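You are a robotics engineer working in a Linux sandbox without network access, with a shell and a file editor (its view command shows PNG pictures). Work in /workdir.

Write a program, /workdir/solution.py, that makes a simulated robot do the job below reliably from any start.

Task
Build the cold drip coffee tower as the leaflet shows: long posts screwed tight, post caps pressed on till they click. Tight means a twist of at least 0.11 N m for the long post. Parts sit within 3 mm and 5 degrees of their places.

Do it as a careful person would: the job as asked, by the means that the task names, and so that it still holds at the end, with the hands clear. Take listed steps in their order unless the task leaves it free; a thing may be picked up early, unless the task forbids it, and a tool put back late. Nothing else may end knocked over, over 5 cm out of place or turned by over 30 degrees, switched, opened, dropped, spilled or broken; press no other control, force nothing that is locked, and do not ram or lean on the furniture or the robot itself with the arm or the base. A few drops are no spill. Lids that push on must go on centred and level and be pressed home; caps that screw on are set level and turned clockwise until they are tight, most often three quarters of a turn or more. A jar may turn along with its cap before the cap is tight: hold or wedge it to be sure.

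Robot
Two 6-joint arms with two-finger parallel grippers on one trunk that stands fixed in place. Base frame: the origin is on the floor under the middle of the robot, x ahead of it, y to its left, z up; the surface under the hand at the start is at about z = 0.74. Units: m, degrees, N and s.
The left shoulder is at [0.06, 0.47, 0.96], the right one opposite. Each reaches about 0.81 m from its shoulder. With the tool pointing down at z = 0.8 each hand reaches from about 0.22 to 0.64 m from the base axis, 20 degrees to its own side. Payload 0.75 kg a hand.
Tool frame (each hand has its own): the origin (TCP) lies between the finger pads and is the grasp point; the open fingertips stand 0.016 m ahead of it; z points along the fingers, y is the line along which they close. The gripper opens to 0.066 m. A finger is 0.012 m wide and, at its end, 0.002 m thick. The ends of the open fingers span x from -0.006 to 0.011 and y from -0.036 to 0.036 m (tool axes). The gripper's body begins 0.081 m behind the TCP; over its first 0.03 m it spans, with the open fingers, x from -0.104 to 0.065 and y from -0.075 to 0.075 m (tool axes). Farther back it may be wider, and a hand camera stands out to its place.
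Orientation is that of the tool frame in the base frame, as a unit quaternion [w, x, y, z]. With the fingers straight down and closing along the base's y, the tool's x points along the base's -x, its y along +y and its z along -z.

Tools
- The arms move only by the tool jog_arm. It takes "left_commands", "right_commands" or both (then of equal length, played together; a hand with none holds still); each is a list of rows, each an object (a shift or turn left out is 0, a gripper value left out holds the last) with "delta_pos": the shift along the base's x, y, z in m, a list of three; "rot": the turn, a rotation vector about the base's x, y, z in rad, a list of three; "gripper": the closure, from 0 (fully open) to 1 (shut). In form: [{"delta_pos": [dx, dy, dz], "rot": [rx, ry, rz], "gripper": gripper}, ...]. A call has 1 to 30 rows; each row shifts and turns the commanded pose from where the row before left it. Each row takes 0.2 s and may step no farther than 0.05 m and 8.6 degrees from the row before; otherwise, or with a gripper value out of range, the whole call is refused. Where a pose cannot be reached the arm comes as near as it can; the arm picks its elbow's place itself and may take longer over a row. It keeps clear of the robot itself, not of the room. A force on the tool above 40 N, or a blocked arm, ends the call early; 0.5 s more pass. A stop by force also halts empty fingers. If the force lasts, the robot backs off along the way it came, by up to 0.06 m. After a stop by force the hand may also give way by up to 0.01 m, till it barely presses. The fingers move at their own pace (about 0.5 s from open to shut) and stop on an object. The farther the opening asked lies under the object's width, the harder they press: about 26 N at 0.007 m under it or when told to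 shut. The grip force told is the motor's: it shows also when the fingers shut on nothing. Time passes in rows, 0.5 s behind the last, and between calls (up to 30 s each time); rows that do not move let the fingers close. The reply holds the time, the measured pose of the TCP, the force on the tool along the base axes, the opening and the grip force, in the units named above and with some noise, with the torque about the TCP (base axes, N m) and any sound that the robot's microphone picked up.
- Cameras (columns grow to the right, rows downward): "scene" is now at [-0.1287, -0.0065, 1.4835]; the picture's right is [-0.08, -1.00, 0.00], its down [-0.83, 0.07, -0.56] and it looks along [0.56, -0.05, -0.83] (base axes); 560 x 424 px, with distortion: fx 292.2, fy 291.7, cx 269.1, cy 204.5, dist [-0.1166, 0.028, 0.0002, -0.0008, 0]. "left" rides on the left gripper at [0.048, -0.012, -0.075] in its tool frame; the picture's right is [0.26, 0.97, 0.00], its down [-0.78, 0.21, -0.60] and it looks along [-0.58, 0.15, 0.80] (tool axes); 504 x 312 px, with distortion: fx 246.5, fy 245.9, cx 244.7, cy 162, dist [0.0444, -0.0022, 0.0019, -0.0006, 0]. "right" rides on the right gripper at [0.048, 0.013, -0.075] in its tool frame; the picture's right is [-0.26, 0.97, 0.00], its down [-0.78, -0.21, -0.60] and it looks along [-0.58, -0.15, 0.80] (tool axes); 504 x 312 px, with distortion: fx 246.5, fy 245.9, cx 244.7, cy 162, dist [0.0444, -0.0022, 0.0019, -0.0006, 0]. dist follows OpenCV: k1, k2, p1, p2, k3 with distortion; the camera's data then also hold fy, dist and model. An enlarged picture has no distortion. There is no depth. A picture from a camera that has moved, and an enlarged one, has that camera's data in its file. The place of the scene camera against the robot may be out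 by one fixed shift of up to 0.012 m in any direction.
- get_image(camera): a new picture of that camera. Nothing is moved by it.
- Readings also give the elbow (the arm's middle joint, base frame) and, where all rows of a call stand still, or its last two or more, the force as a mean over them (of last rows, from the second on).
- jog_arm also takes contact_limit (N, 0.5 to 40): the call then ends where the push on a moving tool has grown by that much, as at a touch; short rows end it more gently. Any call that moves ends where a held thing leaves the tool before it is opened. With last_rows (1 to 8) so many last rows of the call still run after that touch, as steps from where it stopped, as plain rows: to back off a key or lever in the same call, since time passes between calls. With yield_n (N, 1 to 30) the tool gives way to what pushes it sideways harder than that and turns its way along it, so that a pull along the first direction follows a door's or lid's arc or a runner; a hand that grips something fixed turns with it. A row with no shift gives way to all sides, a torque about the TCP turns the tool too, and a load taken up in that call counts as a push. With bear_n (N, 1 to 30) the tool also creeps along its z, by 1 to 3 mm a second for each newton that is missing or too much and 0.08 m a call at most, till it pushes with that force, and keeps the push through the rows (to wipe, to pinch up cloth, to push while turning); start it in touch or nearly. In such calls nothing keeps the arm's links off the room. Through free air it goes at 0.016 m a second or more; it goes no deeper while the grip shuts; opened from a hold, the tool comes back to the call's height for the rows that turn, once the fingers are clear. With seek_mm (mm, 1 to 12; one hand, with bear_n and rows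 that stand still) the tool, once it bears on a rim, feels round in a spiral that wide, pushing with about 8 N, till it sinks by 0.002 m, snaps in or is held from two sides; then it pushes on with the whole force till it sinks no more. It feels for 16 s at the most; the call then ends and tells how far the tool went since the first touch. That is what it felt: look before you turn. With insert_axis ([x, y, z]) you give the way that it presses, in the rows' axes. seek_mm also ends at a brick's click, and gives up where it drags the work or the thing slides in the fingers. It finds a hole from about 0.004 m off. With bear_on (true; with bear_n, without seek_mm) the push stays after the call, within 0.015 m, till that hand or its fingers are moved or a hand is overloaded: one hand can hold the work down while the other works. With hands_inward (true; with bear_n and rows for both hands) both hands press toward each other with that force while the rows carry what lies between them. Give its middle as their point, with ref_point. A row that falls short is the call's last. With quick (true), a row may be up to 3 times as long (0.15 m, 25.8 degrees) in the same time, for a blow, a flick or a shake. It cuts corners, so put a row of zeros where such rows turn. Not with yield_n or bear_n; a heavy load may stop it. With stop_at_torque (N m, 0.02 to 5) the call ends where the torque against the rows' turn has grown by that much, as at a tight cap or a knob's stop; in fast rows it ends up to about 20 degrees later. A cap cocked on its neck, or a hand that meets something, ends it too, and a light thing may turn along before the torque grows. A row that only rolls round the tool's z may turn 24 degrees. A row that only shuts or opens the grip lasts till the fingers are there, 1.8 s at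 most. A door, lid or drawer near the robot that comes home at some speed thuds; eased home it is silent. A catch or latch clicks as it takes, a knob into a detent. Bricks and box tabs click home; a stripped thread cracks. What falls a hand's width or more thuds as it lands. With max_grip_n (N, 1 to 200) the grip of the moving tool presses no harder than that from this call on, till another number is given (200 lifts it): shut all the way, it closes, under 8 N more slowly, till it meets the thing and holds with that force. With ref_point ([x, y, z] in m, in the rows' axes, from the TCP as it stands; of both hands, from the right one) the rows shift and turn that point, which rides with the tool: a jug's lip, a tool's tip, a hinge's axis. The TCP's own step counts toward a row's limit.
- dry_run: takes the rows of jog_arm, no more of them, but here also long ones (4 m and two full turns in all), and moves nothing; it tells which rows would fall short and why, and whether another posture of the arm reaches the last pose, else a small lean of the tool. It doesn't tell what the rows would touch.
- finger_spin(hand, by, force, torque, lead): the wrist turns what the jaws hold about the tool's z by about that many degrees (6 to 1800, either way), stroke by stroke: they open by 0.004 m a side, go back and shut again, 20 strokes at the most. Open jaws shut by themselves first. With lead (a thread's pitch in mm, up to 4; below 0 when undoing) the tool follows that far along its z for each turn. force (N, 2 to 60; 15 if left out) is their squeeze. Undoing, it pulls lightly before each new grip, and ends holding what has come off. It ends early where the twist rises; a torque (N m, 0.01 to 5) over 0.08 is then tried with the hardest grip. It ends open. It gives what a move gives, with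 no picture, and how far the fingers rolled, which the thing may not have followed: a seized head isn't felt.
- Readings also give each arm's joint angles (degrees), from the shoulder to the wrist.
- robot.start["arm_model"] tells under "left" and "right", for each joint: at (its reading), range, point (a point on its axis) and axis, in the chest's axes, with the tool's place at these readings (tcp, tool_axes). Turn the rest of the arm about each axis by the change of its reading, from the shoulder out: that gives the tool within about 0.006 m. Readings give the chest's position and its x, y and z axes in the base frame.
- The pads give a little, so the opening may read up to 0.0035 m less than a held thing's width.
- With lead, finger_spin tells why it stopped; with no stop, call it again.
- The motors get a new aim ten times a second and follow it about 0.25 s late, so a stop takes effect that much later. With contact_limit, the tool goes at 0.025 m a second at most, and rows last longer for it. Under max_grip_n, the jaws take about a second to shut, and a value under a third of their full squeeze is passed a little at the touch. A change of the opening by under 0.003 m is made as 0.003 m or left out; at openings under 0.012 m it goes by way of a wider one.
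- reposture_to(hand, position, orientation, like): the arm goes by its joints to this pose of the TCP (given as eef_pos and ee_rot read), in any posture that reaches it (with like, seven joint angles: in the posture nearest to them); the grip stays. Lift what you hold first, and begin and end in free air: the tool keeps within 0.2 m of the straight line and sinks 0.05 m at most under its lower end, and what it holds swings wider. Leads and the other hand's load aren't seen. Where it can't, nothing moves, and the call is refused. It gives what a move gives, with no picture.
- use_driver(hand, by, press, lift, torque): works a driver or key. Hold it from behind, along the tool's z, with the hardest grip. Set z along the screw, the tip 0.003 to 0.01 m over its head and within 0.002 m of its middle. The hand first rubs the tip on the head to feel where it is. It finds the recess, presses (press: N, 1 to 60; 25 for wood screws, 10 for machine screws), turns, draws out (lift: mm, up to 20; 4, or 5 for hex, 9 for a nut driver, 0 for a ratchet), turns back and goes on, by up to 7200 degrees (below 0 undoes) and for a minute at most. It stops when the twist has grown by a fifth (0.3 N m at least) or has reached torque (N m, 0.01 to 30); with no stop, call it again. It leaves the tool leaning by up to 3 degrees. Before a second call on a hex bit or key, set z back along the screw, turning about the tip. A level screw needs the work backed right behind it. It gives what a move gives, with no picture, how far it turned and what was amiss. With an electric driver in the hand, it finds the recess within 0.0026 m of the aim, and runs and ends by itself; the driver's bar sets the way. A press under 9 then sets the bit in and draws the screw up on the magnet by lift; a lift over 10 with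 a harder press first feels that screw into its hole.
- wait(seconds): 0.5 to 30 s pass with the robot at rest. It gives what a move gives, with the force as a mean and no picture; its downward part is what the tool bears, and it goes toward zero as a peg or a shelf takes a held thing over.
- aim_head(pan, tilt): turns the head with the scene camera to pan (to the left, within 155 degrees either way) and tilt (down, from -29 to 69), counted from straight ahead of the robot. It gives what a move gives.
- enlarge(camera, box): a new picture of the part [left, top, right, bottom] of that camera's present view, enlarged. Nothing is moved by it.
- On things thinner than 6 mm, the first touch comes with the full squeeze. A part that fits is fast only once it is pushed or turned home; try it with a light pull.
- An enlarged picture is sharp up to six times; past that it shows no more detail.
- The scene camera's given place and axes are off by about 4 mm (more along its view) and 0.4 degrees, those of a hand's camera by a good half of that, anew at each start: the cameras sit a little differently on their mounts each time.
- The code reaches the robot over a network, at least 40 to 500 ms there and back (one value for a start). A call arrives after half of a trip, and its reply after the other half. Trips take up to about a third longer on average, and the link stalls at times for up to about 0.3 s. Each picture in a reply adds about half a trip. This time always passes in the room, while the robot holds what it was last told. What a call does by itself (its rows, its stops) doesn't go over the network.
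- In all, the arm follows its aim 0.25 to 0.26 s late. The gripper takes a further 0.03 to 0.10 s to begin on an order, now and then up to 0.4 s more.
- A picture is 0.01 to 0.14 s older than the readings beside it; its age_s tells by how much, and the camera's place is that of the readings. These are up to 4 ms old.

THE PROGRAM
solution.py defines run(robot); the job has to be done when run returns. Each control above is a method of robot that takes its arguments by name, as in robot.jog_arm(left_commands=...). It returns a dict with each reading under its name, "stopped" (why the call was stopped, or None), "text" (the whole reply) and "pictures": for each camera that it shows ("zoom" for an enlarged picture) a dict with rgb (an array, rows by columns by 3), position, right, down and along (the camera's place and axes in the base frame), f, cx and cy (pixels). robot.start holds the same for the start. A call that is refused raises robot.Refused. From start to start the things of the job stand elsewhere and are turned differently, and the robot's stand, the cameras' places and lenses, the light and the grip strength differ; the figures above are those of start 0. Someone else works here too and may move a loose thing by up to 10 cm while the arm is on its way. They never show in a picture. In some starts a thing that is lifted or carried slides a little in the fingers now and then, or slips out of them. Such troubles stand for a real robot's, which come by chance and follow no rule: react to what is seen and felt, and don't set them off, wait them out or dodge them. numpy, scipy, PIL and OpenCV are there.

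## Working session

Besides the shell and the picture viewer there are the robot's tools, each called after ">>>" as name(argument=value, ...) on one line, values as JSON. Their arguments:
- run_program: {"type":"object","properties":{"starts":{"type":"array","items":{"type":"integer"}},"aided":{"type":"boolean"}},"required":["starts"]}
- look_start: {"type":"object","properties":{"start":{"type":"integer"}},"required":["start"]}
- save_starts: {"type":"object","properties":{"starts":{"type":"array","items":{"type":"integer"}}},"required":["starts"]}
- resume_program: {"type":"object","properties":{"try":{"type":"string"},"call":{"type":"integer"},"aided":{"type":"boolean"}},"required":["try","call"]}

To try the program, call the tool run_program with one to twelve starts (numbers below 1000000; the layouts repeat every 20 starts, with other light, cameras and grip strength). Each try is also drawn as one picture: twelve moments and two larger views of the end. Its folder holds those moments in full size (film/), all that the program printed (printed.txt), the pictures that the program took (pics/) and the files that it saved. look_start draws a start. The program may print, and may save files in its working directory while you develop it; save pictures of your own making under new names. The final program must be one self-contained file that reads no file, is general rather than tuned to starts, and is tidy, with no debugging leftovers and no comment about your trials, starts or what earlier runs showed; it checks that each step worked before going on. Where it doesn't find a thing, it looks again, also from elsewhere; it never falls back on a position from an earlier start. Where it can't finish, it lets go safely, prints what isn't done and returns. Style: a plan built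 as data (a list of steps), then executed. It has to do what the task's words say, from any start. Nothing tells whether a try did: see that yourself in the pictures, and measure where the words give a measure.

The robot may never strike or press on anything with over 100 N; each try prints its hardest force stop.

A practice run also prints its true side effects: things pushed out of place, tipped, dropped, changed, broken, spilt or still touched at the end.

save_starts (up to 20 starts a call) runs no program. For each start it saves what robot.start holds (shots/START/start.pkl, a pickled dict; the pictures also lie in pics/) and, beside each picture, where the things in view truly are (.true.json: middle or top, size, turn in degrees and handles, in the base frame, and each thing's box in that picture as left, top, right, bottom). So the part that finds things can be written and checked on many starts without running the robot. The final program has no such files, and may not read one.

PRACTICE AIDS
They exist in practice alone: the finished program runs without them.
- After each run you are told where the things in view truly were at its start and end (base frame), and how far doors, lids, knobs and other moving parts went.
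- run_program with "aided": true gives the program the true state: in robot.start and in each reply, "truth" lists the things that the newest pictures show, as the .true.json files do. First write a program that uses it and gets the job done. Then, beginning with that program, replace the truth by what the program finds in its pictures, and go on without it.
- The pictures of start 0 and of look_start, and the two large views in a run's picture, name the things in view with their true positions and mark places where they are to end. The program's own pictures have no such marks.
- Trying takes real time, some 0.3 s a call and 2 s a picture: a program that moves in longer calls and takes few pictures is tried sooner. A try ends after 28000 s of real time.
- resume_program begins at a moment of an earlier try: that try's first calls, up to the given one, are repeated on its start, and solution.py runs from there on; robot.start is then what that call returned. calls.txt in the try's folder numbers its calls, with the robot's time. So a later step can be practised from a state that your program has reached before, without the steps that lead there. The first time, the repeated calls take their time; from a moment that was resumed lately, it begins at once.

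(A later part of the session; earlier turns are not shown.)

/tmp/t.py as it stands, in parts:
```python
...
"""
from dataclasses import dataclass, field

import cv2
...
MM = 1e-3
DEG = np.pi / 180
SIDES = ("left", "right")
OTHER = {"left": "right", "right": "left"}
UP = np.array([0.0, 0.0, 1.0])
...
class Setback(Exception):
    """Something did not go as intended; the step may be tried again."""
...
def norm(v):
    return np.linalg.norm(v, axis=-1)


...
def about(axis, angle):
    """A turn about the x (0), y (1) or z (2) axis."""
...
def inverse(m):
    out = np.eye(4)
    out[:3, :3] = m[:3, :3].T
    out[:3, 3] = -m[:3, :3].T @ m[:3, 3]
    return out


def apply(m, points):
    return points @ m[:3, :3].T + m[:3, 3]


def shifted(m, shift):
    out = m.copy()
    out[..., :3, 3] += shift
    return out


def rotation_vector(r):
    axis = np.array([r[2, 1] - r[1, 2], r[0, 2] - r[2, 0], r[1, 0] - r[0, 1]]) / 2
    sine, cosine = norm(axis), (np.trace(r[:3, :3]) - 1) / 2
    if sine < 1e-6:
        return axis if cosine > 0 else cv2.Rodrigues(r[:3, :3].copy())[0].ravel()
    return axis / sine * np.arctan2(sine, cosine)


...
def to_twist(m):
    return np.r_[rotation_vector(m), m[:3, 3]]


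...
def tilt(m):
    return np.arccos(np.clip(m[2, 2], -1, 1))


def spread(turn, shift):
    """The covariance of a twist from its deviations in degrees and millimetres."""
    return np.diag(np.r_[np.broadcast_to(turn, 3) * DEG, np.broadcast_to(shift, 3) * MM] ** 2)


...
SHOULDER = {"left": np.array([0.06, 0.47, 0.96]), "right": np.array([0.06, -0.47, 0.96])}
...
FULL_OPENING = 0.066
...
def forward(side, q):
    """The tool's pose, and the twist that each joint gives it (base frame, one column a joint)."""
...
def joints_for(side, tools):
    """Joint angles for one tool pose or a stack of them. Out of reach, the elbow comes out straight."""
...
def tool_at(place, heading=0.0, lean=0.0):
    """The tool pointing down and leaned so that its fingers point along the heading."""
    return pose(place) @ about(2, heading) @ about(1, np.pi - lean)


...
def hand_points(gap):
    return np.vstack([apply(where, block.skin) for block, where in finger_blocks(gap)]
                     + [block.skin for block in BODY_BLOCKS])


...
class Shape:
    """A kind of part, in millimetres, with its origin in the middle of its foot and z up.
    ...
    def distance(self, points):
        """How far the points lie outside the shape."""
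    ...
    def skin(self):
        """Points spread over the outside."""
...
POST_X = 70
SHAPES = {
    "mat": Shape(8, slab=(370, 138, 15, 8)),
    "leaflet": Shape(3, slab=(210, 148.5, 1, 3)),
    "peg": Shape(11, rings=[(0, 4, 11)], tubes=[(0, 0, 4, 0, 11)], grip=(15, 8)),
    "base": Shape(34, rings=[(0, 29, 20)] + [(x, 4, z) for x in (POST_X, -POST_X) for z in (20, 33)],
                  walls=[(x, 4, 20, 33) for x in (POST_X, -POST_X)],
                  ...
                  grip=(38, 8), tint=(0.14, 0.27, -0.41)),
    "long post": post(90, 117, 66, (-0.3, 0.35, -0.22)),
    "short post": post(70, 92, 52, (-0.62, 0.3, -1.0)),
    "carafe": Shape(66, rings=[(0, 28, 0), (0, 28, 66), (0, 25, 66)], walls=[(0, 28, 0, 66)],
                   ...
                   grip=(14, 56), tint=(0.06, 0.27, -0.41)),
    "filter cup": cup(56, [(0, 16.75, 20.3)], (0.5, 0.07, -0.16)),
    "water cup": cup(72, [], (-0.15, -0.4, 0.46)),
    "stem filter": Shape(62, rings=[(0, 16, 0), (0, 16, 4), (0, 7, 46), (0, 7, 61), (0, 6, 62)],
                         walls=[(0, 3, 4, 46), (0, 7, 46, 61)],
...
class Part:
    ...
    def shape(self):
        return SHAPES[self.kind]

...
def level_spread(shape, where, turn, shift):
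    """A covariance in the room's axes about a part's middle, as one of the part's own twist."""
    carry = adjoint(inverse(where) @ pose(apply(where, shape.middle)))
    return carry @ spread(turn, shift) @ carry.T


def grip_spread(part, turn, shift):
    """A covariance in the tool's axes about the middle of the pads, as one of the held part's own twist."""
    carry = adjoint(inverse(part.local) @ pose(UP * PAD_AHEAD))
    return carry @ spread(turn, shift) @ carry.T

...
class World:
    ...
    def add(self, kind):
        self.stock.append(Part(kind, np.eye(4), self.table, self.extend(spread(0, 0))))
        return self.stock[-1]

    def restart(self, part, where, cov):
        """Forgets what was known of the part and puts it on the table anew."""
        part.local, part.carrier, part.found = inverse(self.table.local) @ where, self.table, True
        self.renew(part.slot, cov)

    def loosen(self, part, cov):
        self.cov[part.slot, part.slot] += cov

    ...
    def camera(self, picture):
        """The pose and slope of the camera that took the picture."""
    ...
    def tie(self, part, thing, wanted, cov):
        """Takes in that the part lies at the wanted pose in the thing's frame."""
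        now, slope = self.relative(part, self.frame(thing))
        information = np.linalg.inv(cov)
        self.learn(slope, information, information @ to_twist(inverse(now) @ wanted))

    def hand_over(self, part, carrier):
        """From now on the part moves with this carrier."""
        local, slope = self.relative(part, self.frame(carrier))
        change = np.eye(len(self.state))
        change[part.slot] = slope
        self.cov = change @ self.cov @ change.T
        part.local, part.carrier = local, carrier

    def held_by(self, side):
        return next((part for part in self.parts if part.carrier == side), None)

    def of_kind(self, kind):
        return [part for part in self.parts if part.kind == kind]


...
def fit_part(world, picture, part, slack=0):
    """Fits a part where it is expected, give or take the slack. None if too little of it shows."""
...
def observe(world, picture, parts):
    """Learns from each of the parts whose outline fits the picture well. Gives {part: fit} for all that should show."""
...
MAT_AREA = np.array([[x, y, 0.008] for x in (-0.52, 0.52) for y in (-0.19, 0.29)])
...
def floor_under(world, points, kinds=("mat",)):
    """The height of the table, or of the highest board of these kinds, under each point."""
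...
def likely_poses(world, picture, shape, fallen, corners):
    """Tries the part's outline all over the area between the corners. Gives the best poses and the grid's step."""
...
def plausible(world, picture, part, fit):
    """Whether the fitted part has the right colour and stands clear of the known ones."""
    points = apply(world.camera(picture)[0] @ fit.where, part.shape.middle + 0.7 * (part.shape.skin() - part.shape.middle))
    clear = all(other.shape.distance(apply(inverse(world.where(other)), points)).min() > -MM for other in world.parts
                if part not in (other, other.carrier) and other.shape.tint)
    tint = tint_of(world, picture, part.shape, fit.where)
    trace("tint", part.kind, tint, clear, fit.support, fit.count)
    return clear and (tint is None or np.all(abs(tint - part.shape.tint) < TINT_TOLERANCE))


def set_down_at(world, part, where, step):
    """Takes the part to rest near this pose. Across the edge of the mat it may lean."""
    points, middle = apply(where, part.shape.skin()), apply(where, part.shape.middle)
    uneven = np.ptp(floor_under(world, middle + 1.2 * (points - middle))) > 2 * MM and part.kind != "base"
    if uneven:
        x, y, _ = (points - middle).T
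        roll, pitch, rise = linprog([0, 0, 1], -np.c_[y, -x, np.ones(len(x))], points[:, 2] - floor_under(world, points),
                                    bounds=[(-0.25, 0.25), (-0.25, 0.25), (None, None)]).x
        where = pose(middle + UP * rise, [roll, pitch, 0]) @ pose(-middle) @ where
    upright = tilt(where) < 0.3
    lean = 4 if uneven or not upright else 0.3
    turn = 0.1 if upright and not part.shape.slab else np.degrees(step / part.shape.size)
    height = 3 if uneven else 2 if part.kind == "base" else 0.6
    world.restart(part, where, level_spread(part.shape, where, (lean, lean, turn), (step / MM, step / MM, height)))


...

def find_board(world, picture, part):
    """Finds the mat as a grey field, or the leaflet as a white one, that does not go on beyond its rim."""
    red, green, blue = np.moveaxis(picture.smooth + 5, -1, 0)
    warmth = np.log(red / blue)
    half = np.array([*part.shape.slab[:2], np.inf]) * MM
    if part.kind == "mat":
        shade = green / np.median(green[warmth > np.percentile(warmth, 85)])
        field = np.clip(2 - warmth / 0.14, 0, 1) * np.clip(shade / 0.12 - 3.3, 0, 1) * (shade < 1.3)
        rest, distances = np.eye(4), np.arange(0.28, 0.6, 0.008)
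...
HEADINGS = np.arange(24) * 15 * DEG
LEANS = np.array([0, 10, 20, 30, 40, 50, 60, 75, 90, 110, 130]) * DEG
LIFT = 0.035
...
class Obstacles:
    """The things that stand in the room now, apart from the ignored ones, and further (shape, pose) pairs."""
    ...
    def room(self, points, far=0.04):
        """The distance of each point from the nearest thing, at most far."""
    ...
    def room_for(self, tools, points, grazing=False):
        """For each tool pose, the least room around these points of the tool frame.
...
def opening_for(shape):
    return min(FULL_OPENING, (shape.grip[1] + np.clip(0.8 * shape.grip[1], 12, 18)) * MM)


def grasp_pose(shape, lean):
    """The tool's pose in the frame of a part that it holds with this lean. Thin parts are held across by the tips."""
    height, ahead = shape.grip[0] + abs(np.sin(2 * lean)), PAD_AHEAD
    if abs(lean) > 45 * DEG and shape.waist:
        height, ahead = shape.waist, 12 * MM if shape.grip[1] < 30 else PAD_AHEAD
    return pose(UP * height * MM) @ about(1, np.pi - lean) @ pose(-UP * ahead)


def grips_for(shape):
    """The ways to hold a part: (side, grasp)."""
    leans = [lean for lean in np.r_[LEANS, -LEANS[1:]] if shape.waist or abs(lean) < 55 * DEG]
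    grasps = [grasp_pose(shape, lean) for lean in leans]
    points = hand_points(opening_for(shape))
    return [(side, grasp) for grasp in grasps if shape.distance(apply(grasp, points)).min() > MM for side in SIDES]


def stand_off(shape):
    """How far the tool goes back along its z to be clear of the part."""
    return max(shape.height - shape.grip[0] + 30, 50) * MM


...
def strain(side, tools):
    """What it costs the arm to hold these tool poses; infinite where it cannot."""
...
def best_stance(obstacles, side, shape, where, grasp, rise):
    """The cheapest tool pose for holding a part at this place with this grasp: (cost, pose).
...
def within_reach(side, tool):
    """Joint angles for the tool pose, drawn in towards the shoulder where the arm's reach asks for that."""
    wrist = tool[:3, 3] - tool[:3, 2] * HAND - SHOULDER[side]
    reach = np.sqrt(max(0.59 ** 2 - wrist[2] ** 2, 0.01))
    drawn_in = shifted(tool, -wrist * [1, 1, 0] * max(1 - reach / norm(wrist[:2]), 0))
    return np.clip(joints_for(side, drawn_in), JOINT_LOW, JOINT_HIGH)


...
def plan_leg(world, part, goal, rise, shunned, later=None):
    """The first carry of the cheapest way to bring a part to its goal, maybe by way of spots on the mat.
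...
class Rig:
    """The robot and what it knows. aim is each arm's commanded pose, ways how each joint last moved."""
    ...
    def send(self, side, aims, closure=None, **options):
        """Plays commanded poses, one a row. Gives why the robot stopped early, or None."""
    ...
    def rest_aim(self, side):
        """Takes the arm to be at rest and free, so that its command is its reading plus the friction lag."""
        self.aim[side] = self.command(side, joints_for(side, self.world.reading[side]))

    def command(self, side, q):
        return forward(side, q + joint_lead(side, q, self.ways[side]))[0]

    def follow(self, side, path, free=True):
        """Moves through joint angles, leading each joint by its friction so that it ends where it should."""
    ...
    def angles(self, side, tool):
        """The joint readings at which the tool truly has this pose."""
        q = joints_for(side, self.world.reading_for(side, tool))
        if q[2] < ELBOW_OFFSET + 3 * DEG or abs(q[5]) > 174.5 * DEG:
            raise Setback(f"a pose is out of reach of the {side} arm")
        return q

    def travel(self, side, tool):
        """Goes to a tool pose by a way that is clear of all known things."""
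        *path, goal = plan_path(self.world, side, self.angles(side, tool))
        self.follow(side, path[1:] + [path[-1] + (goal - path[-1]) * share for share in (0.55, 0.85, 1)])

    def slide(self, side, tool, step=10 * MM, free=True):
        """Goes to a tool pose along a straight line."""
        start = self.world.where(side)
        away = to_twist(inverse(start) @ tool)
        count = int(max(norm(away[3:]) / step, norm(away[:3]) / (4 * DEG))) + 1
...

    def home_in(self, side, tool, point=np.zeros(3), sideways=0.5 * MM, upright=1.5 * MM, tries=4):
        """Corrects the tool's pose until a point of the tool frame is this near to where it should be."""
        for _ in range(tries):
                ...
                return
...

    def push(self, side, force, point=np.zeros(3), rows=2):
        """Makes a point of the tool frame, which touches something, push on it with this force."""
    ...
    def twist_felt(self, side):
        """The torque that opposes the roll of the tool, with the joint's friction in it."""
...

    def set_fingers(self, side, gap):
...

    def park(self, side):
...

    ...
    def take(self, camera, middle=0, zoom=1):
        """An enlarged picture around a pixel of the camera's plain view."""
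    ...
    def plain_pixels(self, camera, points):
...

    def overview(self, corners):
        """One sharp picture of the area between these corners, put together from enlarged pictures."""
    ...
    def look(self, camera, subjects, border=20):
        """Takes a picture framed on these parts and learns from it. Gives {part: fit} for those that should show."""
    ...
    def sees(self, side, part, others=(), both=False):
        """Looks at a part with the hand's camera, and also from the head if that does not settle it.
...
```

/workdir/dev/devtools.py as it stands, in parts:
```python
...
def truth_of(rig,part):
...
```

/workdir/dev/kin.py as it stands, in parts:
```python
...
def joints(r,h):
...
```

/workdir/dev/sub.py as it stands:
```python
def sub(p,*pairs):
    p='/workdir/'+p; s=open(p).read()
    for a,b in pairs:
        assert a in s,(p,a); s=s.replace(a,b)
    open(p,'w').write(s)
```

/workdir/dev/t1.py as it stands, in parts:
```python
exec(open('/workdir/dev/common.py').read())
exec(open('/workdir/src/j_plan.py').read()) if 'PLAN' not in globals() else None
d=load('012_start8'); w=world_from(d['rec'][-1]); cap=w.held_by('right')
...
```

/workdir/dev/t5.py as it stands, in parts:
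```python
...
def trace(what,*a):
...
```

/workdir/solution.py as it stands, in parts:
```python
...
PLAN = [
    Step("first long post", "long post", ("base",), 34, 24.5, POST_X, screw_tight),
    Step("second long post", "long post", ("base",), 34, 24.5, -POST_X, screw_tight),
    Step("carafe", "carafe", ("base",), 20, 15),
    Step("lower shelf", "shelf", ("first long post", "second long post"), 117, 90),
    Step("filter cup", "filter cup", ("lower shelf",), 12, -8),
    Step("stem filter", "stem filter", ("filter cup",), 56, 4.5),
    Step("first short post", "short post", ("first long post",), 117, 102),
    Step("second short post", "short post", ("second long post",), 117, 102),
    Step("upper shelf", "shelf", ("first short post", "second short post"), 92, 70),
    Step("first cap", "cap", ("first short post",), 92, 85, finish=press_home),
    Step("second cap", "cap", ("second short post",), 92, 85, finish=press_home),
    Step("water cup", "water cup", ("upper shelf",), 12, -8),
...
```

```bash
cd /workdir; grep -h PLACED runs/012_start0/log.txt runs/012_start8/log.txt runs/011_start4/log.txt | cut -c1-130; grep -h "^\[[0-9 ]*\] tight" runs/01[12]*/log.txt | cut -c1-60
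python3 - <<'E'
exec(open('/workdir/dev/sub.py').read())
s=open('/workdir/src/e_search.py').read()
a=s.index('def set_down_at('); b=s.index('def find_board(')
s=s[:a]+'''def settled(world, part, where, step):
    """A guess (pose, covariance) for a part that rests near this pose. Across the edge of the mat it may lean."""
    points, middle = apply(where, part.shape.skin()), apply(where, part.shape.middle)
    uneven = np.ptp(floor_under(world, middle + 1.2 * (points - middle))) > 2 * MM and part.kind != "base"
    if uneven:
        x, y, _ = (points - middle).T
        roll, pitch, rise = linprog([0, 0, 1], -np.c_[y, -x, np.ones(len(x))], points[:, 2] - floor_under(world, points),
                                    bounds=[(-0.25, 0.25), (-0.25, 0.25), (None, None)]).x
        where = pose(middle + UP * rise, [roll, pitch, 0]) @ pose(-middle) @ where
    upright = tilt(where) < 0.3
    lean = 4 if uneven or not upright else 0.3
    turn = 0.1 if upright and not part.shape.slab else np.degrees(step / part.shape.size)
    height = 3 if uneven else 2 if part.kind == "base" else 0.6
    return where, level_spread(part.shape, where, (lean, lean, turn), (step / MM, step / MM, height))


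def find(world, picture, part, corners, fallen=False, hints=()):
    """Looks for a part at the hinted poses and in the area between the corners, and learns its pose if it is there."""
    part.found, found = False, []
    poses, step = likely_poses(world, picture, part.shape, fallen, corners)
    guesses = [settled(world, part, where, step) for where in poses]
    guesses += [(where, level_spread(part.shape, where, 2, (1.5, 1.5, 4))) for where in hints]
    before = part.local, part.carrier, world.cov.copy()
    for guess in guesses:
        world.restart(part, *guess)
        fit = fit_part(world, picture, part)
        if fit and fit.good and fit.count >= 24 and fit.support > 0.7 and plausible(world, picture, part, fit):
            found.append(((fit.support - 0.5) * fit.count ** 0.5, guess))
    part.local, part.carrier, world.cov = before
    part.found = False
    if found:
        world.restart(part, *max(found, key=lambda option: option[0])[1])
        observe(world, picture, [part])
    return part.found


'''+s[b:]
s=s.replace('''    points = apply(world.camera(picture)[0] @ fit.where, part.shape.middle + 0.7 * (part.shape.skin() - part.shape.middle))
    clear = all(other.shape.distance(apply(inverse(world.where(other)), points)).min() > -MM for other in world.parts
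                if part not in (other, other.carrier) and other.shape.tint)
''','''    points = apply(world.camera(picture)[0] @ fit.where, part.shape.skin())
    clear = all(np.mean(other.shape.distance(apply(inverse(world.where(other)), points)) < -2.5 * MM) < 0.3
                for other in world.parts if other is not part and other.shape.tint)
''')
open('/workdir/src/e_search.py','w').write(s)
E
cat > src/h_skills.py <<'E'


# ---------------------------------------------------------------- skills

TIGHT = 0.125


def nearest_arm(point):
    return min(SIDES, key=lambda side: norm(point - SHOULDER[side]))


def aim_camera(rig, side, point, lean, roll):
    """Brings the hand to where its camera sees the point above the fingertips. False if there is no room."""
    heading = np.arctan2(*(point - SHOULDER[side])[1::-1])
    tool = tool_at(np.zeros(3), heading, lean * DEG) @ about(2, roll * DEG)
    tool = shifted(tool, point - apply(tool @ rig.mount[side], np.array([0, -0.1, 0.24])))
    if strain(side, tool) > 6 or Obstacles(rig.world).room_for(tool[None], hand_points(FULL_OPENING))[0] < 0.025:
        return False
    rig.park(OTHER[side])
    rig.travel(side, tool)
    return True


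def calibrate(rig, side, base):
    """Looks at the parts from several sides, which shows the errors of the arm and of its camera."""
    world = rig.world
    large = [part for part in world.parts if part.shape.tint and part.shape.size > 0.035]
    large.sort(key=lambda part: norm(world.where(part)[:3, 3] - world.where(base)[:3, 3]))
    for lean, roll in ((10, 0), (30, 0), (15, 70), (30, 160), (15, -70), (-10, 0)):
        for part in large:
            if aim_camera(rig, side, apply(world.where(part), part.shape.middle), lean, roll):
                rig.look(side, [part], border=45)
                break


def sweep(rig, lost, hints):
    """Looks for lost parts with the hands' cameras, all over the mat and around it."""
    world = rig.world
    mat = world.where(world.of_kind("mat")[0])
    for point in apply(mat, np.array([[x, y, 0.008] for x in (0, 0.2, -0.2, 0.42, -0.42) for y in (0.12, -0.07)])):
        side = nearest_arm(point)
        for views in (((30, 160), (30, -160), (40, 90), (40, -90)), ((20, 80), (20, -80), (10, 0))):
            if all(part.found for part in lost):
                return
            if any(aim_camera(rig, side, point, *view) for view in views):
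                picture = rig.take(side, rig.plain_pixels(side, point[None])[0], 1.45)
                observe(world, picture, [part for part in world.parts if part.shape.tint])
                for fallen in (False, True):
                    for part in lost:
                        if not part.found:
                            find(world, picture, part, apply(mat, MAT_AREA), fallen, hints(part))
                trace("look", rig, picture, lost)
                break


def holds(rig, side, part):
    return -5 < rig.world.gap[side] / MM - part.shape.grip[1] < 2.5


def close_on(rig, side, part):
    rig.set_fingers(side, 0)
    if not holds(rig, side, part):
        raise Setback(f"the fingers did not close on the {part.kind}")


def reach_for(rig, side, part, grasp):
    """Brings the open fingers round the part, checking on the way that it is still there."""
    world = rig.world
    planned, back = world.where(part), stand_off(part.shape)

    def tool(distance):
        return world.where(part) @ grasp @ pose(-UP * distance)

    def check(seen):
        if not seen or norm((world.where(part) - planned)[:3, 3]) > 0.018:
            raise Setback(f"the {part.kind} is not where it was")

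    rig.park(OTHER[side])
    rig.travel(side, tool(back))
    rig.set_fingers(side, opening_for(part.shape))
    check(rig.sees(side, part))
    rig.slide(side, tool(back - 10 * MM))
    rig.slide(side, tool(7 * MM))
    check(rig.sees(side, part) is not False)
    rig.slide(side, tool(0), step=2 * MM)


def pick_up(rig, side, part, grasp):
    world = rig.world
    reach_for(rig, side, part, grasp)
    rig.home_in(side, world.where(part) @ grasp, sideways=0.8 * MM, upright=1.2 * MM, tries=2)
    close_on(rig, side, part)
    world.hand_over(part, side)
    world.loosen(part, grip_spread(part, (0.7, 0.3, 1), (0.3, 1, 0.3)))
    rig.look(side, [part], 40)
    hand = world.where(side)
    rig.slide(side, shifted(hand, UP * 14 * MM), step=3 * MM)
    rig.slide(side, shifted(hand, UP * LIFT))
    check_hold(rig, side, part)


def check_hold(rig, side, part, others=()):
    """Makes sure that the part is still in the hand, and finds how it sits there."""
    if not holds(rig, side, part):
        raise Setback(f"the {part.kind} has slipped out")
    if not rig.sees(side, part, others, both=True):
        rig.world.loosen(part, grip_spread(part, (1, 12, 1), (5, 0.3, 8)))
        if not rig.sees(side, part, others, both=True):
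            raise Setback(f"the {part.kind} does not show in the hand")


def wiggle(rig, side, tool, radius):
    """Feels around a tool pose in a spiral, with the waist and the wrist alone."""
    q = rig.angles(side, tool)
    here, twists = forward(side, q)
    point = apply(here, rig.world.held_by(side).local[:3, 3])
    moves = (twists[3:] + np.cross(twists[:3].T, point).T)[:2, [0, 4]]
    path = []
    for k in range(1, 25):
        offset = radius * min(0.25 + k / 20, 1) * np.array([np.cos(k * np.pi / 4), np.sin(k * np.pi / 4)])
        path.append(q.copy())
        path[-1][[0, 4]] += np.linalg.lstsq(moves, offset, rcond=0.2)[0]
    rig.follow(side, path + [q], free=False)


def lower_into(rig, side, part, seat, depth, around):
    """Lowers the held part into its seat. seat() is its pose there, depth how far it goes in."""
    world = rig.world

    def tool(height):
        return shifted(seat(), UP * height) @ inverse(part.local)

    def height():
        return (world.where(part) - seat())[2, 3]

    rig.travel(side, tool(depth + 20 * MM))
    check_hold(rig, side, part, around)
    rig.slide(side, tool(depth + 9 * MM), step=4 * MM)
    for _ in range(3):
        check_hold(rig, side, part, around)
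        for above in (6, 3):
            rig.slide(side, tool(depth + above * MM), step=2 * MM)
        rig.home_in(side, tool(depth + 2.5 * MM), part.local[:3, 3], upright=2.5 * MM, tries=3)
        trace("aligned", to_twist(inverse(seat()) @ world.where(part)) / U)
        for stage in [depth - sunk for sunk in (8 * MM, 20 * MM, 40 * MM) if sunk < depth] + [-5 * MM]:
            rig.slide(side, tool(stage), step=2 * MM, free=False)
            trace("stage", round(stage / MM), to_twist(inverse(seat()) @ world.where(part)) / U)
            if height() > (min(stage + 8 * MM, depth - 3 * MM) if stage > 0 else 1.8 * MM):
                wiggle(rig, side, tool(stage), 2.5 * MM)
                trace("wiggled", to_twist(inverse(seat()) @ world.where(part)) / U)
            if height() > (depth - 3 * MM if stage > 0 else 2.5 * MM):
                break
        else:
            return
        rig.slide(side, tool(depth + 9 * MM), step=3 * MM)
    raise Setback(f"the {part.kind} does not go into its place")


def set_down(rig, side, part, where):
    """Puts the held part on the mat and takes the hand away."""
    def tool(height):
        return shifted(where, UP * height) @ inverse(part.local)

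    rig.travel(side, tool(LIFT))
    rig.sees(side, part, both=True)
    rig.slide(side, tool(8 * MM), step=5 * MM)
    rig.slide(side, tool(-3 * MM), step=2 * MM, free=False)
    let_go(rig, side, part, rig.world.table)
    rig.look(side, [part], 40)


def relax(rig, side):
    """Takes the push off the arm, so that it stays where it is when the fingers open."""
    rig.ways[side][:] = 0
    rig.send(side, [rig.command(side, joints_for(side, rig.world.reading[side]))])


def release(rig, side, part):
    relax(rig, side)
    rig.set_fingers(side, opening_for(part.shape))
    rig.rest_aim(side)


def back_off(rig, side, distance):
    rig.slide(side, rig.world.where(side) @ pose(-UP * distance))


def let_go(rig, side, part, carrier):
    """Leaves the held part on its new carrier and draws the hand back."""
    relax(rig, side)
    rig.world.hand_over(part, carrier)
    rig.world.loosen(part, level_spread(part.shape, rig.world.where(part), 1.5, (1.2, 1.2, 2.2)))
    release(rig, side, part)
    back_off(rig, side, stand_off(part.shape))


def grasp_among(world, side, part, shape, where, leans):
    """The best grasp, in the part's frame, on a piece of it that has this shape and pose."""
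    obstacles = Obstacles(world, [part])
    cost, tool = min((best_stance(obstacles, side, shape, where, grasp_pose(shape, lean), 0) for lean in leans),
                     key=lambda stance: stance[0])
    if cost == np.inf:
        raise Setback(f"the {part.kind} cannot be reached")
    return inverse(world.where(part)) @ tool


def drag(rig, side, base, handle, grasp, shift):
    """Draws the base along the mat by a stud or a post."""
    world = rig.world
    reach_for(rig, side, handle, grasp)
    rig.home_in(side, world.where(handle) @ grasp, sideways=0.8 * MM, upright=1.2 * MM, tries=2)
    close_on(rig, side, handle)
    start, way, moved = world.where(side), shift / norm(shift), np.zeros(3)
    world.loosen(base, level_spread(base.shape, base.local, (0, 0, 6), (10, 10, 0)))
    for ahead in np.arange(8 * MM, norm(shift) + 35 * MM, 8 * MM):
        if moved @ way > norm(shift) - 3 * MM or ahead - moved @ way > 35 * MM:
            break
        rig.slide(side, shifted(start, way * ahead), step=2 * MM, free=False)
        base.local = shifted(base.local, -moved)
        moved = (world.where(side) - start)[:3, 3] * [1, 1, 0]
        base.local = shifted(base.local, moved)
        trace("drag", ahead / MM, moved / MM, rig.reply[side + "_wrist_force"], world.gap[side])
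    release(rig, side, handle)
    back_off(rig, side, stand_off(handle.shape))


def screw_in(rig, post, base):
    """Turns the post with the wrist, stroke by stroke, until its thread holds more than the torque asked for."""
    world = rig.world
    side = nearest_arm(world.where(post)[:3, 3])
    grasp = grasp_among(world, side, post, post.shape, world.where(post), LEANS[:4])
    reach_for(rig, side, post, grasp)

    def upright():
        on_axis = pose(apply(world.where(post), UP * 0.062)) @ about(1, np.pi)
        return on_axis @ about(2, rotation_vector(inverse(on_axis) @ world.where(side))[2])

    def mean_twist(step):
        felt = []
        for _ in range(5):
            rig.roll(side, joints_for(side, rig.aim[side])[5] + step, 8 * DEG)
            felt.append(rig.twist_felt(side))
        trace("felt", np.round(felt, 2))
        return np.mean(felt[1:])

    rig.slide(side, upright())
    first_roll, friction, tight = world.joints[side][5], None, False
    for _ in range(8):
        rig.roll(side, -166 * DEG, 23 * DEG)
        friction = mean_twist(1.2 * DEG) if friction is None else friction
        if not rig.sees(side, post, [base]):
            raise Setback("the post is out of sight")
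        trace("stroke", to_twist(inverse(upright()) @ world.where(side)) / U, to_twist(post.local)[3:] / MM, norm((world.where(post)[:3, 3] - SHOULDER[side])[:2]))
        rig.home_in(side, upright(), sideways=0.6 * MM, upright=3 * MM, tries=3)
        close_on(rig, side, post)
        rig.push(side, -UP * 3)
        if rig.roll(side, 135 * DEG, 11 * DEG, stop_at_torque=0.1):
            rig.push(side, -UP * 3)
            tight = mean_twist(6 * DEG) - friction > TIGHT
        release(rig, side, post)
        world.loosen(post, spread((0.3, 0.3, 0), (0.2, 0.2, 1)))
        rig.look("scene", [post, base])
        if tight:
            break
    rig.roll(side, first_roll, 23 * DEG)
    rig.slide(side, world.where(post) @ grasp)
    back_off(rig, side, stand_off(post.shape))
    if not tight:
        raise Setback("the post does not get tight")


def press_on(rig, part, forces):
    """Presses on the top of a part with shut fingers, harder and harder, and stops at a click."""
    world = rig.world
    obstacles, points = Obstacles(world, [part]), hand_points(0)

    def tip(lean):
        return np.array([-5 * MM * np.sign(lean), 0, 16 * MM])

    def tool(heading, lean, height):
        return tool_at(apply(world.where(part), UP * (part.shape.height * MM + height)), heading, lean) @ pose(-tip(lean))

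    options = []
    for side, heading, lean in product(SIDES, HEADINGS, LEANS[:6]):
        tools = np.array([tool(heading, lean, height) for height in (0, 0.03)])
        cost = strain(side, tools).mean() + (lean / (30 * DEG)) ** 2
        if cost < np.inf and obstacles.room_for(tools, points).min() > 8 * MM:
            options.append((cost, side, heading, lean))
    if not options:
        raise Setback(f"the {part.kind} cannot be reached for pressing")
    _, side, heading, lean = min(options)
    rig.park(OTHER[side])
    rig.travel(side, tool(heading, lean, 0.03))
    rig.sees(side, part, both=True)
    rig.set_fingers(side, 0)
    for height in (0.012, 0.005):
        rig.slide(side, tool(heading, lean, height), step=3 * MM)
    rig.home_in(side, tool(heading, lean, 0.003), tip(lean), sideways=0.8 * MM, upright=2.5 * MM, tries=3)
    clicks = rig.clicks
    rig.slide(side, tool(heading, lean, -0.004), step=2 * MM, free=False)
    for force in forces:
        rig.push(side, -UP * force, tip(lean))
        trace("press", force, round(lean / DEG), (apply(world.where(side), tip(lean)) - apply(world.where(part), UP * part.shape.height * MM)) / MM, rig.reply[side + "_wrist_force"], truth_of(rig, part))
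        if rig.clicks > clicks:
            break
    rig.push(side, np.zeros(3), tip(lean), rows=4)
    rig.slide(side, shifted(world.where(side), UP * 0.03), step=5 * MM)
    rig.set_fingers(side, opening_for(part.shape))
    world.loosen(part, spread(1, (0.5, 0.5, 3)))
    return side
E
cat > src/j_plan.py <<'E'


# ---------------------------------------------------------------- the job

UPRIGHT_REACH = 0.578
ATTEMPTS = 6
ELBOW_ROOM = Shape(5, rings=[(0, 70, 5)], tubes=[(0, 0, 70, 0, 5)])


@dataclass(frozen=True)
class Seat:
    """The place of a part of this kind on the named parts of the tower.

    In millimetres from the foot of what carries it: entry is the height of its foot as it begins to go in,
    rest the height at which it comes to rest, home the height once it is made fast, x its place along the base.
    """
    kind: str
    onto: tuple
    entry: float
    rest: float
    home: float = None
    x: float = 0

    def pose(self, poses, height):
        mouths = [apply(poses[name], np.array([self.x, 0, self.entry]) * MM) for name in self.onto]
        along = mouths[0] - mouths[-1] if len(mouths) > 1 else poses["base"][:3, 0]
        return pose(np.mean(mouths, axis=0) - UP * (self.entry - height) * MM, UP * np.arctan2(along[1], along[0]))


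SEATS = {
    "first long post": Seat("long post", ("base",), 34, 24.5, home=20, x=POST_X),
    "second long post": Seat("long post", ("base",), 34, 24.5, home=20, x=-POST_X),
    "carafe": Seat("carafe", ("base",), 20, 15),
    "lower shelf": Seat("shelf", ("first long post", "second long post"), 117, 90),
    "filter cup": Seat("filter cup", ("lower shelf",), 12, -8),
    "stem filter": Seat("stem filter", ("filter cup",), 56, 4.5),
    "first short post": Seat("short post", ("first long post",), 117, 102),
    "second short post": Seat("short post", ("second long post",), 117, 102),
    "upper shelf": Seat("shelf", ("first short post", "second short post"), 92, 70),
    "first cap": Seat("cap", ("first short post",), 92, 85, home=82),
    "second cap": Seat("cap", ("second short post",), 92, 85, home=82),
    "water cup": Seat("water cup", ("upper shelf",), 12, -8),
    "lid": Seat("lid", ("water cup",), 72, 63),
}


class Job:
    """How far the tower has got, and the means to keep track of the parts and to get out of trouble."""

    def __init__(self, robot):
        self.rig = Rig(robot)
        self.world = self.rig.world
        self.boards = [self.world.add("mat"), self.world.add("leaflet")]
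        self.base = self.world.add("base")
        self.kit = [self.world.add(seat.kind) for seat in SEATS.values()]
        self.tower, self.done, self.shunned, self.clicks_before = {"base": self.base}, [], [], {}
        self.calibrated = self.fresh = False

    def loose(self, kind=None):
        return [part for part in self.kit if part.known and part not in self.tower.values() and kind in (None, part.kind)]

    def poses(self):
        """The pose of each part of the finished tower."""
        poses = {"base": self.world.where(self.base)}
        for name, seat in SEATS.items():
            poses[name] = self.world.where(self.tower[name]) if name in self.tower else seat.pose(poses, seat.rest)
        return poses

    def open_seats(self, part):
        """The poses in the tower into which a lost part may have dropped."""
        poses = self.poses()
        return [poses[name] for name, seat in SEATS.items() if seat.kind == part.kind and name not in self.tower
                and all(support in self.tower for support in seat.onto)]

    def survey(self, needed=None):
        """Brings the places of all parts up to date, unless nothing has been touched since the last time."""
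        if not self.fresh:
            self.empty_hands()
            self.look_over()
        if not self.base.found:
            raise Setback("the base is not in sight")
        lost = [part for part in self.kit if not part.found]
        if not self.calibrated:
            for side in SIDES:
                calibrate(self.rig, side, self.base)
            sweep(self.rig, lost, self.open_seats)
            for post in self.loose("long post") + self.loose("short post"):
                self.world.restart(self.world.add("peg"), self.world.where(post), spread(0, 0))
            self.calibrated = True
        if needed and not self.loose(needed):
            sweep(self.rig, [part for part in lost if part.kind == needed][:1], self.open_seats)
            if not self.loose(needed):
                raise Setback(f"no {needed} is in sight")
        self.fresh = True

    def look_over(self):
        """Checks every part in a picture from the head, and searches it for those that are not where they were."""
        rig, world = self.rig, self.world
        for side in SIDES:
            rig.park(side)
        world.loosen(world.table, spread(0, (0.4, 0.4, 0)))
        if not all(board.found for board in self.boards):
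            plain = rig.take("scene")
            for board in self.boards:
                if not board.found:
                    find_board(world, plain, board)
        if not self.boards[0].found:
            raise Setback("the mat is not in sight")
        area = apply(world.where(self.boards[0]), MAT_AREA)
        picture = rig.overview(area)
        fit = observe(world, picture, [board for board in self.boards if board.found]).get(self.boards[1])
        if fit and fit.support < 0.3:
            find_board(world, rig.take("scene"), self.boards[1])
        parts = sorted([self.base] + self.kit, key=lambda part: -part.shape.size)
        for part in parts:
            fit = observe(world, picture, [part]).get(part) if part.known else None
            if fit and not fit.good and (fit.bad or part.carrier is world.table):
                trace("DOUBT", part.kind, fit.support, fit.count)
                if part.carrier is world.table or self.take_out(part):
                    part.found = find(world, picture, part, area) or not fit.bad
            elif not part.found:
                find(world, picture, part, area, hints=self.open_seats(part))
        for part, fallen in product(parts, (False, True)):
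            if not part.found:
                find(world, picture, part, area, fallen)
        trace("look", rig, picture, [])
        trace("SURVEY", self)

    def take_out(self, part):
        """Strikes a part that is no longer in its place from the tower, with the steps that put it there."""
        for name in [name for name, placed in self.tower.items() if placed is part]:
            del self.tower[name]
            self.done = [step for step in self.done if step.name != name]
        self.world.hand_over(part, self.world.table)
        return True

    def in_the_way(self, shape, where):
        """The loose parts that a thing of this shape would meet at this pose or on its way down to it."""
        return [part for part in self.loose() if any(
            shape.distance(apply(inverse(shifted(where, UP * rise)) @ self.world.where(part), part.shape.skin())).min() < 4 * MM
            for rise in (0, 0.015, 0.03))]

    def future(self, part):
        """The last seat for a part of this kind, and the (shape, pose) of what is yet to be built before it."""
        poses, names = self.poses(), [name for name in SEATS if name not in self.tower]
        last = max(k for k, name in enumerate(names) if SEATS[name].kind == part.kind)
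        return names[last], [(SHAPES[SEATS[name].kind], poses[name]) for name in names[:last]]

    def leg_for(self, part, name, later=None):
        rise = (SEATS[name].entry - SEATS[name].rest + 20) * MM
        return plan_leg(self.world, part, self.poses()[name], rise, self.shunned, later)

    def leg_aside(self, part, keep_clear=()):
        name, later = self.future(part)
        return self.leg_for(part, name, later + list(keep_clear))

    def boxed_in(self, part):
        """Whether the tower will stand in the hand's way by the time that this part is needed."""
        where, obstacles = self.world.where(part), Obstacles(self.world, self.loose(), self.future(part)[1])
        return (norm((where - self.world.where(self.base))[:2, 3]) < 0.2 and tilt(where) < 0.3 and
                not any(best_stance(obstacles, side, part.shape, where, grasp, LIFT)[0] < 7
                        for side, grasp in grips_for(part.shape) if grasp[2, 2] < -0.7))

    def next_leg(self, name):
        """The next carry towards filling this seat. It may first have to put another part aside."""
        kind, goal = SEATS[name].kind, self.poses()[name]
        blocking = self.in_the_way(SHAPES[kind], goal)
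        wanted = [part for part in blocking if part.kind == kind] or self.loose(kind)
        for part in self.loose():
            if part.kind != kind and (part in blocking or self.boxed_in(part)) and (leg := self.leg_aside(part)):
                return leg
        legs = list(filter(None, [self.leg_for(part, name) for part in wanted]))
        if legs:
            return min(legs, key=lambda leg: leg.cost)
        place = self.world.where(wanted[0])[:3, 3]
        for part in sorted(self.loose(), key=lambda part: norm(self.world.where(part)[:3, 3] - place))[1:3]:
            if leg := self.leg_aside(part, [(ELBOW_ROOM, pose(place))]):
                return leg
        raise Setback(f"there is no way to carry the {kind}")

    def take_up(self, leg):
        """Picks up the part for this carry, and sets it down again if the carry ends on the mat."""
        trace("LEG", self, leg)
        self.fresh = False
        self.shunned.append(leg)
        pick_up(self.rig, leg.side, leg.part, leg.grasp)
        trace("picked", to_twist(inverse(leg.part.local) @ inverse(leg.grasp)) / U, self.world.gap[leg.side], truth_of(self.rig, leg.part))
        if leg.relay:
            set_down(self.rig, leg.side, leg.part, leg.end)
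            self.shunned.pop()

    def seated(self, name, part, height):
        """If the part sits in this seat as closely as the task asks, it is entered in the tower."""
        seat, world = SEATS[name], self.world
        wanted, support = seat.pose(self.poses(), height * 1.0), self.tower[seat.onto[0]]
        off = inverse(wanted) @ world.where(part)
        turn = np.arctan2(off[1, 0], off[0, 0])
        askew = part.shape.slab and abs(np.sin(turn)) > 0.07
        trace("SEATED?", name, off[:3, 3] / MM, round(tilt(off) / DEG, 1), truth_of(self.rig, part))
        if askew or norm(off[:2, 3]) > 3 * MM or abs(off[2, 3]) > 3 * MM or tilt(off) > 5 * DEG:
            return False
        world.hand_over(part, support)
        world.tie(part, support, inverse(world.where(support)) @ wanted @ about(2, turn),
                  spread((0.7, 0.7, 90), (0.5, 0.5, 1.5)))
        self.tower[name] = part
        return True

    def empty_hands(self):
        for side in SIDES:
            if part := self.world.held_by(side):
                leg = self.leg_aside(part)
                if leg is None:
                    raise Setback(f"there is no room to put the {part.kind} down")
                set_down(self.rig, side, part, leg.end)

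    def recover(self):
        """After a setback: lets go of what is not carried, and draws the hands back from where they were."""
        rig, world = self.rig, self.world
        self.fresh = False
        for side in SIDES:
            relax(rig, side)
            part = world.held_by(side)
            if part and not holds(rig, side, part):
                world.hand_over(part, world.table)
                part.found, part = False, None
            if part is None:
                rig.set_fingers(side, min(max(world.gap[side] + 14 * MM, 0.03), FULL_OPENING))
            hand = world.where(side)
            if Obstacles(world).room_for(hand[None], hand_points(world.gap[side]))[0] < 0.035:
                with suppress(Setback):
                    away = UP * LIFT if part else -hand[:3, 2] * 0.07
                    rig.slide(side, forward(side, within_reach(side, shifted(hand, away)))[0], step=5 * MM)


def bring_near(job, name, limit=UPRIGHT_REACH + 10 * MM):
    """Draws the base along until a hand that points straight down can reach the place of this long post."""
    world = job.world
    for _ in range(6):
        job.survey()
        stud = world.where(job.base) @ pose(np.array([SEATS[name].x, 0, 21]) * MM)
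        side = nearest_arm(stud[:3, 3])
        way = (SHOULDER[side] - stud[:3, 3]) * [1, 1, 0]
        if norm(way) < limit:
            return
        shift = way * (1 - UPRIGHT_REACH / norm(way))
        swept = [(job.base.shape, shifted(world.where(job.base), shift * share)) for share in (0.5, 1, 1.3)]
        legs = filter(None, (job.leg_aside(part, swept) for thing in swept for part in job.in_the_way(*thing)))
        if leg := next(legs, None):
            job.take_up(leg)
            continue
        handle = job.tower.get(name, job.base)
        piece = (SHAPES["peg"], stud) if handle is job.base else (handle.shape, shifted(stud, -UP * 0.035))
        job.fresh = False
        drag(job.rig, side, job.base, handle, grasp_among(world, side, handle, *piece, LEANS[2:5]), shift)
    raise Setback("the base does not come within reach")


def put_on(job, name):
    """Fetches a part and lowers it into its seat."""
    rig, seat = job.rig, SEATS[name]
    for _ in range(7):
        job.survey(seat.kind)
        if any(support not in job.tower for support in seat.onto):
            raise Setback("the tower has lost a part")
        if any(job.seated(name, part, seat.rest) for part in job.loose(seat.kind)):
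            return
        leg = job.next_leg(name)
        job.clicks_before[name] = rig.clicks
        job.take_up(leg)
        if not leg.relay:
            break
    else:
        raise Setback(f"the {seat.kind} does not get to where it can be used")
    part, supports = leg.part, [job.base] + [job.tower[support] for support in seat.onto if support != "base"]
    turn = inverse(job.poses()[name]) @ leg.end
    lower_into(rig, leg.side, part, lambda: job.poses()[name] @ turn, (seat.entry - seat.rest) * MM, supports)
    let_go(rig, leg.side, part, supports[-1])
    if rig.sees(leg.side, part, supports, both=True) is False or not job.seated(name, part, seat.rest):
        job.take_out(part)
        raise Setback(f"the {seat.kind} does not sit in its place")


def screw_tight(job, name):
    post = job.tower[name]
    place = job.world.where(post)[:3, 3]
    if norm((place - SHOULDER[nearest_arm(place)])[:2]) > UPRIGHT_REACH + 19 * MM:
        bring_near(job, name)
    job.fresh = False
    screw_in(job.rig, post, job.base)
    if not job.seated(name, post, SEATS[name].home):
        raise Setback("the post is stiff, but not down on the base")


def press_home(job, name):
    cap = job.tower[name]
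    job.fresh = False
    side = press_on(job.rig, cap, range(4, 37, 4))
    job.rig.sees(side, cap, [job.base, cap.carrier], both=True)
    if not job.seated(name, cap, SEATS[name].home) or job.rig.clicks == job.clicks_before.get(name):
        raise Setback("the cap has not clicked home")


def inspect(job, _):
    """With the hands clear, checks that every part is still in its place."""
    job.fresh = False
    job.survey()
    if len(job.tower) <= len(SEATS):
        raise Setback("the tower has lost a part")


class Step(NamedTuple):
    action: Callable
    name: str

    def __str__(self):
        return f"{self.action.__name__.replace('_', ' ')}: {self.name}"


PLAN = [
    Step(bring_near, "first long post"),
    Step(put_on, "first long post"),
    Step(screw_tight, "first long post"),
    Step(bring_near, "second long post"),
    Step(put_on, "second long post"),
    Step(screw_tight, "second long post"),
    Step(put_on, "carafe"),
    Step(put_on, "lower shelf"),
    Step(put_on, "filter cup"),
    Step(put_on, "stem filter"),
    Step(put_on, "first short post"),
    Step(put_on, "second short post"),
    Step(put_on, "upper shelf"),
    Step(put_on, "first cap"),
    Step(press_home, "first cap"),
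    Step(put_on, "second cap"),
    Step(press_home, "second cap"),
    Step(put_on, "water cup"),
    Step(put_on, "lid"),
    Step(inspect, "tower"),
]


def run(robot):
    job, setbacks = Job(robot), Counter()
    while to_do := [step for step in PLAN if step not in job.done]:
        step = to_do[0]
        trace("STEP", job, step)
        try:
            if setbacks[step]:
                job.survey()
            if step == next(step for step in PLAN if step not in job.done):
                step.action(job, step.name)
                job.done.append(step)
        except Setback as setback:
            print(f"{step}: {setback}")
            trace("SETBACK", step, setback)
            setbacks[step] += 1
            job.recover()
            if setbacks[step] == ATTEMPTS:
                break
    for wind_up in (job.empty_hands, *[partial(job.rig.park, side) for side in SIDES]):
        with suppress(Setback):
            wind_up()
    print("Not done: " + "; ".join(map(str, to_do)) if to_do else "The tower is built.")
E
python3 - <<'E'
exec(open('/workdir/dev/sub.py').read())
sub('src/a_geometry.py',('from dataclasses import dataclass, field\n','from collections import Counter\nfrom contextlib import suppress\nfrom dataclasses import dataclass, field\nfrom functools import partial\nfrom itertools import product\nfrom typing import Callable, NamedTuple\n'))
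sub('src/j_plan.py',('height * 1.0','height'))
E
cat src/[a-y]_*.py > /tmp/t.py; python3 -m py_compile /tmp/t.py && echo ok; python3 -m pyflakes /tmp/t.py 2>&1 | grep -v "trace\|truth_of\|'U'" | head
```

```text
[73 139] PLACED first long post [-0.04 -0.26 -0.1   0.29  0.14 -0.  ] long post true [0.414, -0.077, 0.832] tilt 0 yaw -166.0 est-
[170 317] PLACED second long post [-0.19  0.    0.01 -0.34  0.14 -0.08] long post true [0.418, 0.062, 0.832] tilt 0 yaw -107.0 est
[261 485] PLACED carafe [ 0.04 -0.04  0.14  0.71 -1.    0.6 ] carafe true [0.413, -0.008, 0.798] tilt 0 yaw 26.0 est-true [ 1.8 -2
[295 546] PLACED lower shelf [ 0.25 -0.   -0.12 -0.67  0.23 -0.02] shelf true [0.412, -0.008, 0.866] tilt 0 yaw 87.0 est-true [ 1.
[325 600] PLACED filter cup [-0.05 -0.27  0.23 -0.32 -0.48  0.14] filter cup true [0.412, -0.008, 0.88] tilt 0 yaw 163.0 est-true 
[359 660] PLACED stem filter [-0.11 -0.45 -0.16 -0.52 -0.94  0.17] stem filter true [0.412, -0.009, 0.887] tilt 0 yaw 12.0 est-tru
[392 717] PLACED first short post [-0.14 -0.   -0.08  0.15  0.24  0.06] short post true [0.409, -0.078, 0.918] tilt 0 yaw -93.0 es
[422 766] PLACED second short post [-0.13 -0.09  0.18  0.1   0.35 -0.34] short post true [0.415, 0.062, 0.918] tilt 0 yaw -111.0 e
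[456 826] PLACED upper shelf [-0.12  0.09  0.12  0.71  0.47  0.06] shelf true [0.412, -0.008, 0.948] tilt 0 yaw -93.0 est-true [ 3
[73 104] PLACED first long post [-0.04 -0.01 -0.31  0.39 -0.21  0.42] long post true [0.46, -0.083, 0.832] tilt 0 yaw -78.0 est-tr
[170 250] PLACED second long post [-0.19 -0.07 -0.57 -0.3   0.03 -0.14] long post true [0.468, 0.051, 0.832] tilt 0 yaw -110.0 est
[265 379] PLACED carafe [-0.41 -0.22 -0.08  1.01  0.23  0.45] carafe true [0.459, -0.013, 0.798] tilt 0 yaw 25.0 est-true [-1.6 -0
[299 425] PLACED lower shelf [ 0.05  0.05 -0.11  0.13 -0.38 -2.62] shelf true [0.459, -0.014, 0.866] tilt 0 yaw 86.0 est-true [-1.
[330 463] PLACED filter cup [-0.05  0.03 -0.01  0.36 -0.08  0.18] filter cup true [0.458, -0.014, 0.88] tilt 0 yaw -76.0 est-true 
[364 511] PLACED stem filter [-0.01  0.03  0.08 -0.41 -1.09  0.13] stem filter true [0.457, -0.014, 0.887] tilt 0 yaw -74.0 est-tr
[395 545] PLACED first short post [ 0.07 -0.21  0.74 -0.07  0.86  0.1 ] short post true [0.453, -0.084, 0.918] tilt 0 yaw -79.0 es
[425 580] PLACED second short post [ 0.29  0.13 -0.16 -0.36  0.46 -5.01] short post true [0.463, 0.056, 0.918] tilt 0 yaw -111.0 e
[460 629] PLACED upper shelf [0.01 0.12 0.25 0.11 0.06 0.17] shelf true [0.458, -0.014, 0.948] tilt 0 yaw -94.0 est-true [-0.6 -0.
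[135 240] tight [69.96 -0.21 21.41] long post true [0.449, -
[227 393] tight [-70.63  -0.31  20.97] long post true [0.45,
[138 212] tight [67.64  0.95 21.45] long post true [0.437, 0
[134 258] tight [70.69  3.23 21.71] long post true [0.409, -
[226 429] tight [-70.3   -0.38  21.51] long post true [0.415
[133 206] tight [73.34  5.92 21.5 ] long post true [0.407, -
[220 333] tight [-69.76   2.73  21.53] long post true [0.407
[136 207] tight [69.97 -0.16 21.16] long post true [0.452, -
[232 339] tight [-71.22   4.88  21.89] long post true [0.464
ok
python3.13: No module named pyflakes
```

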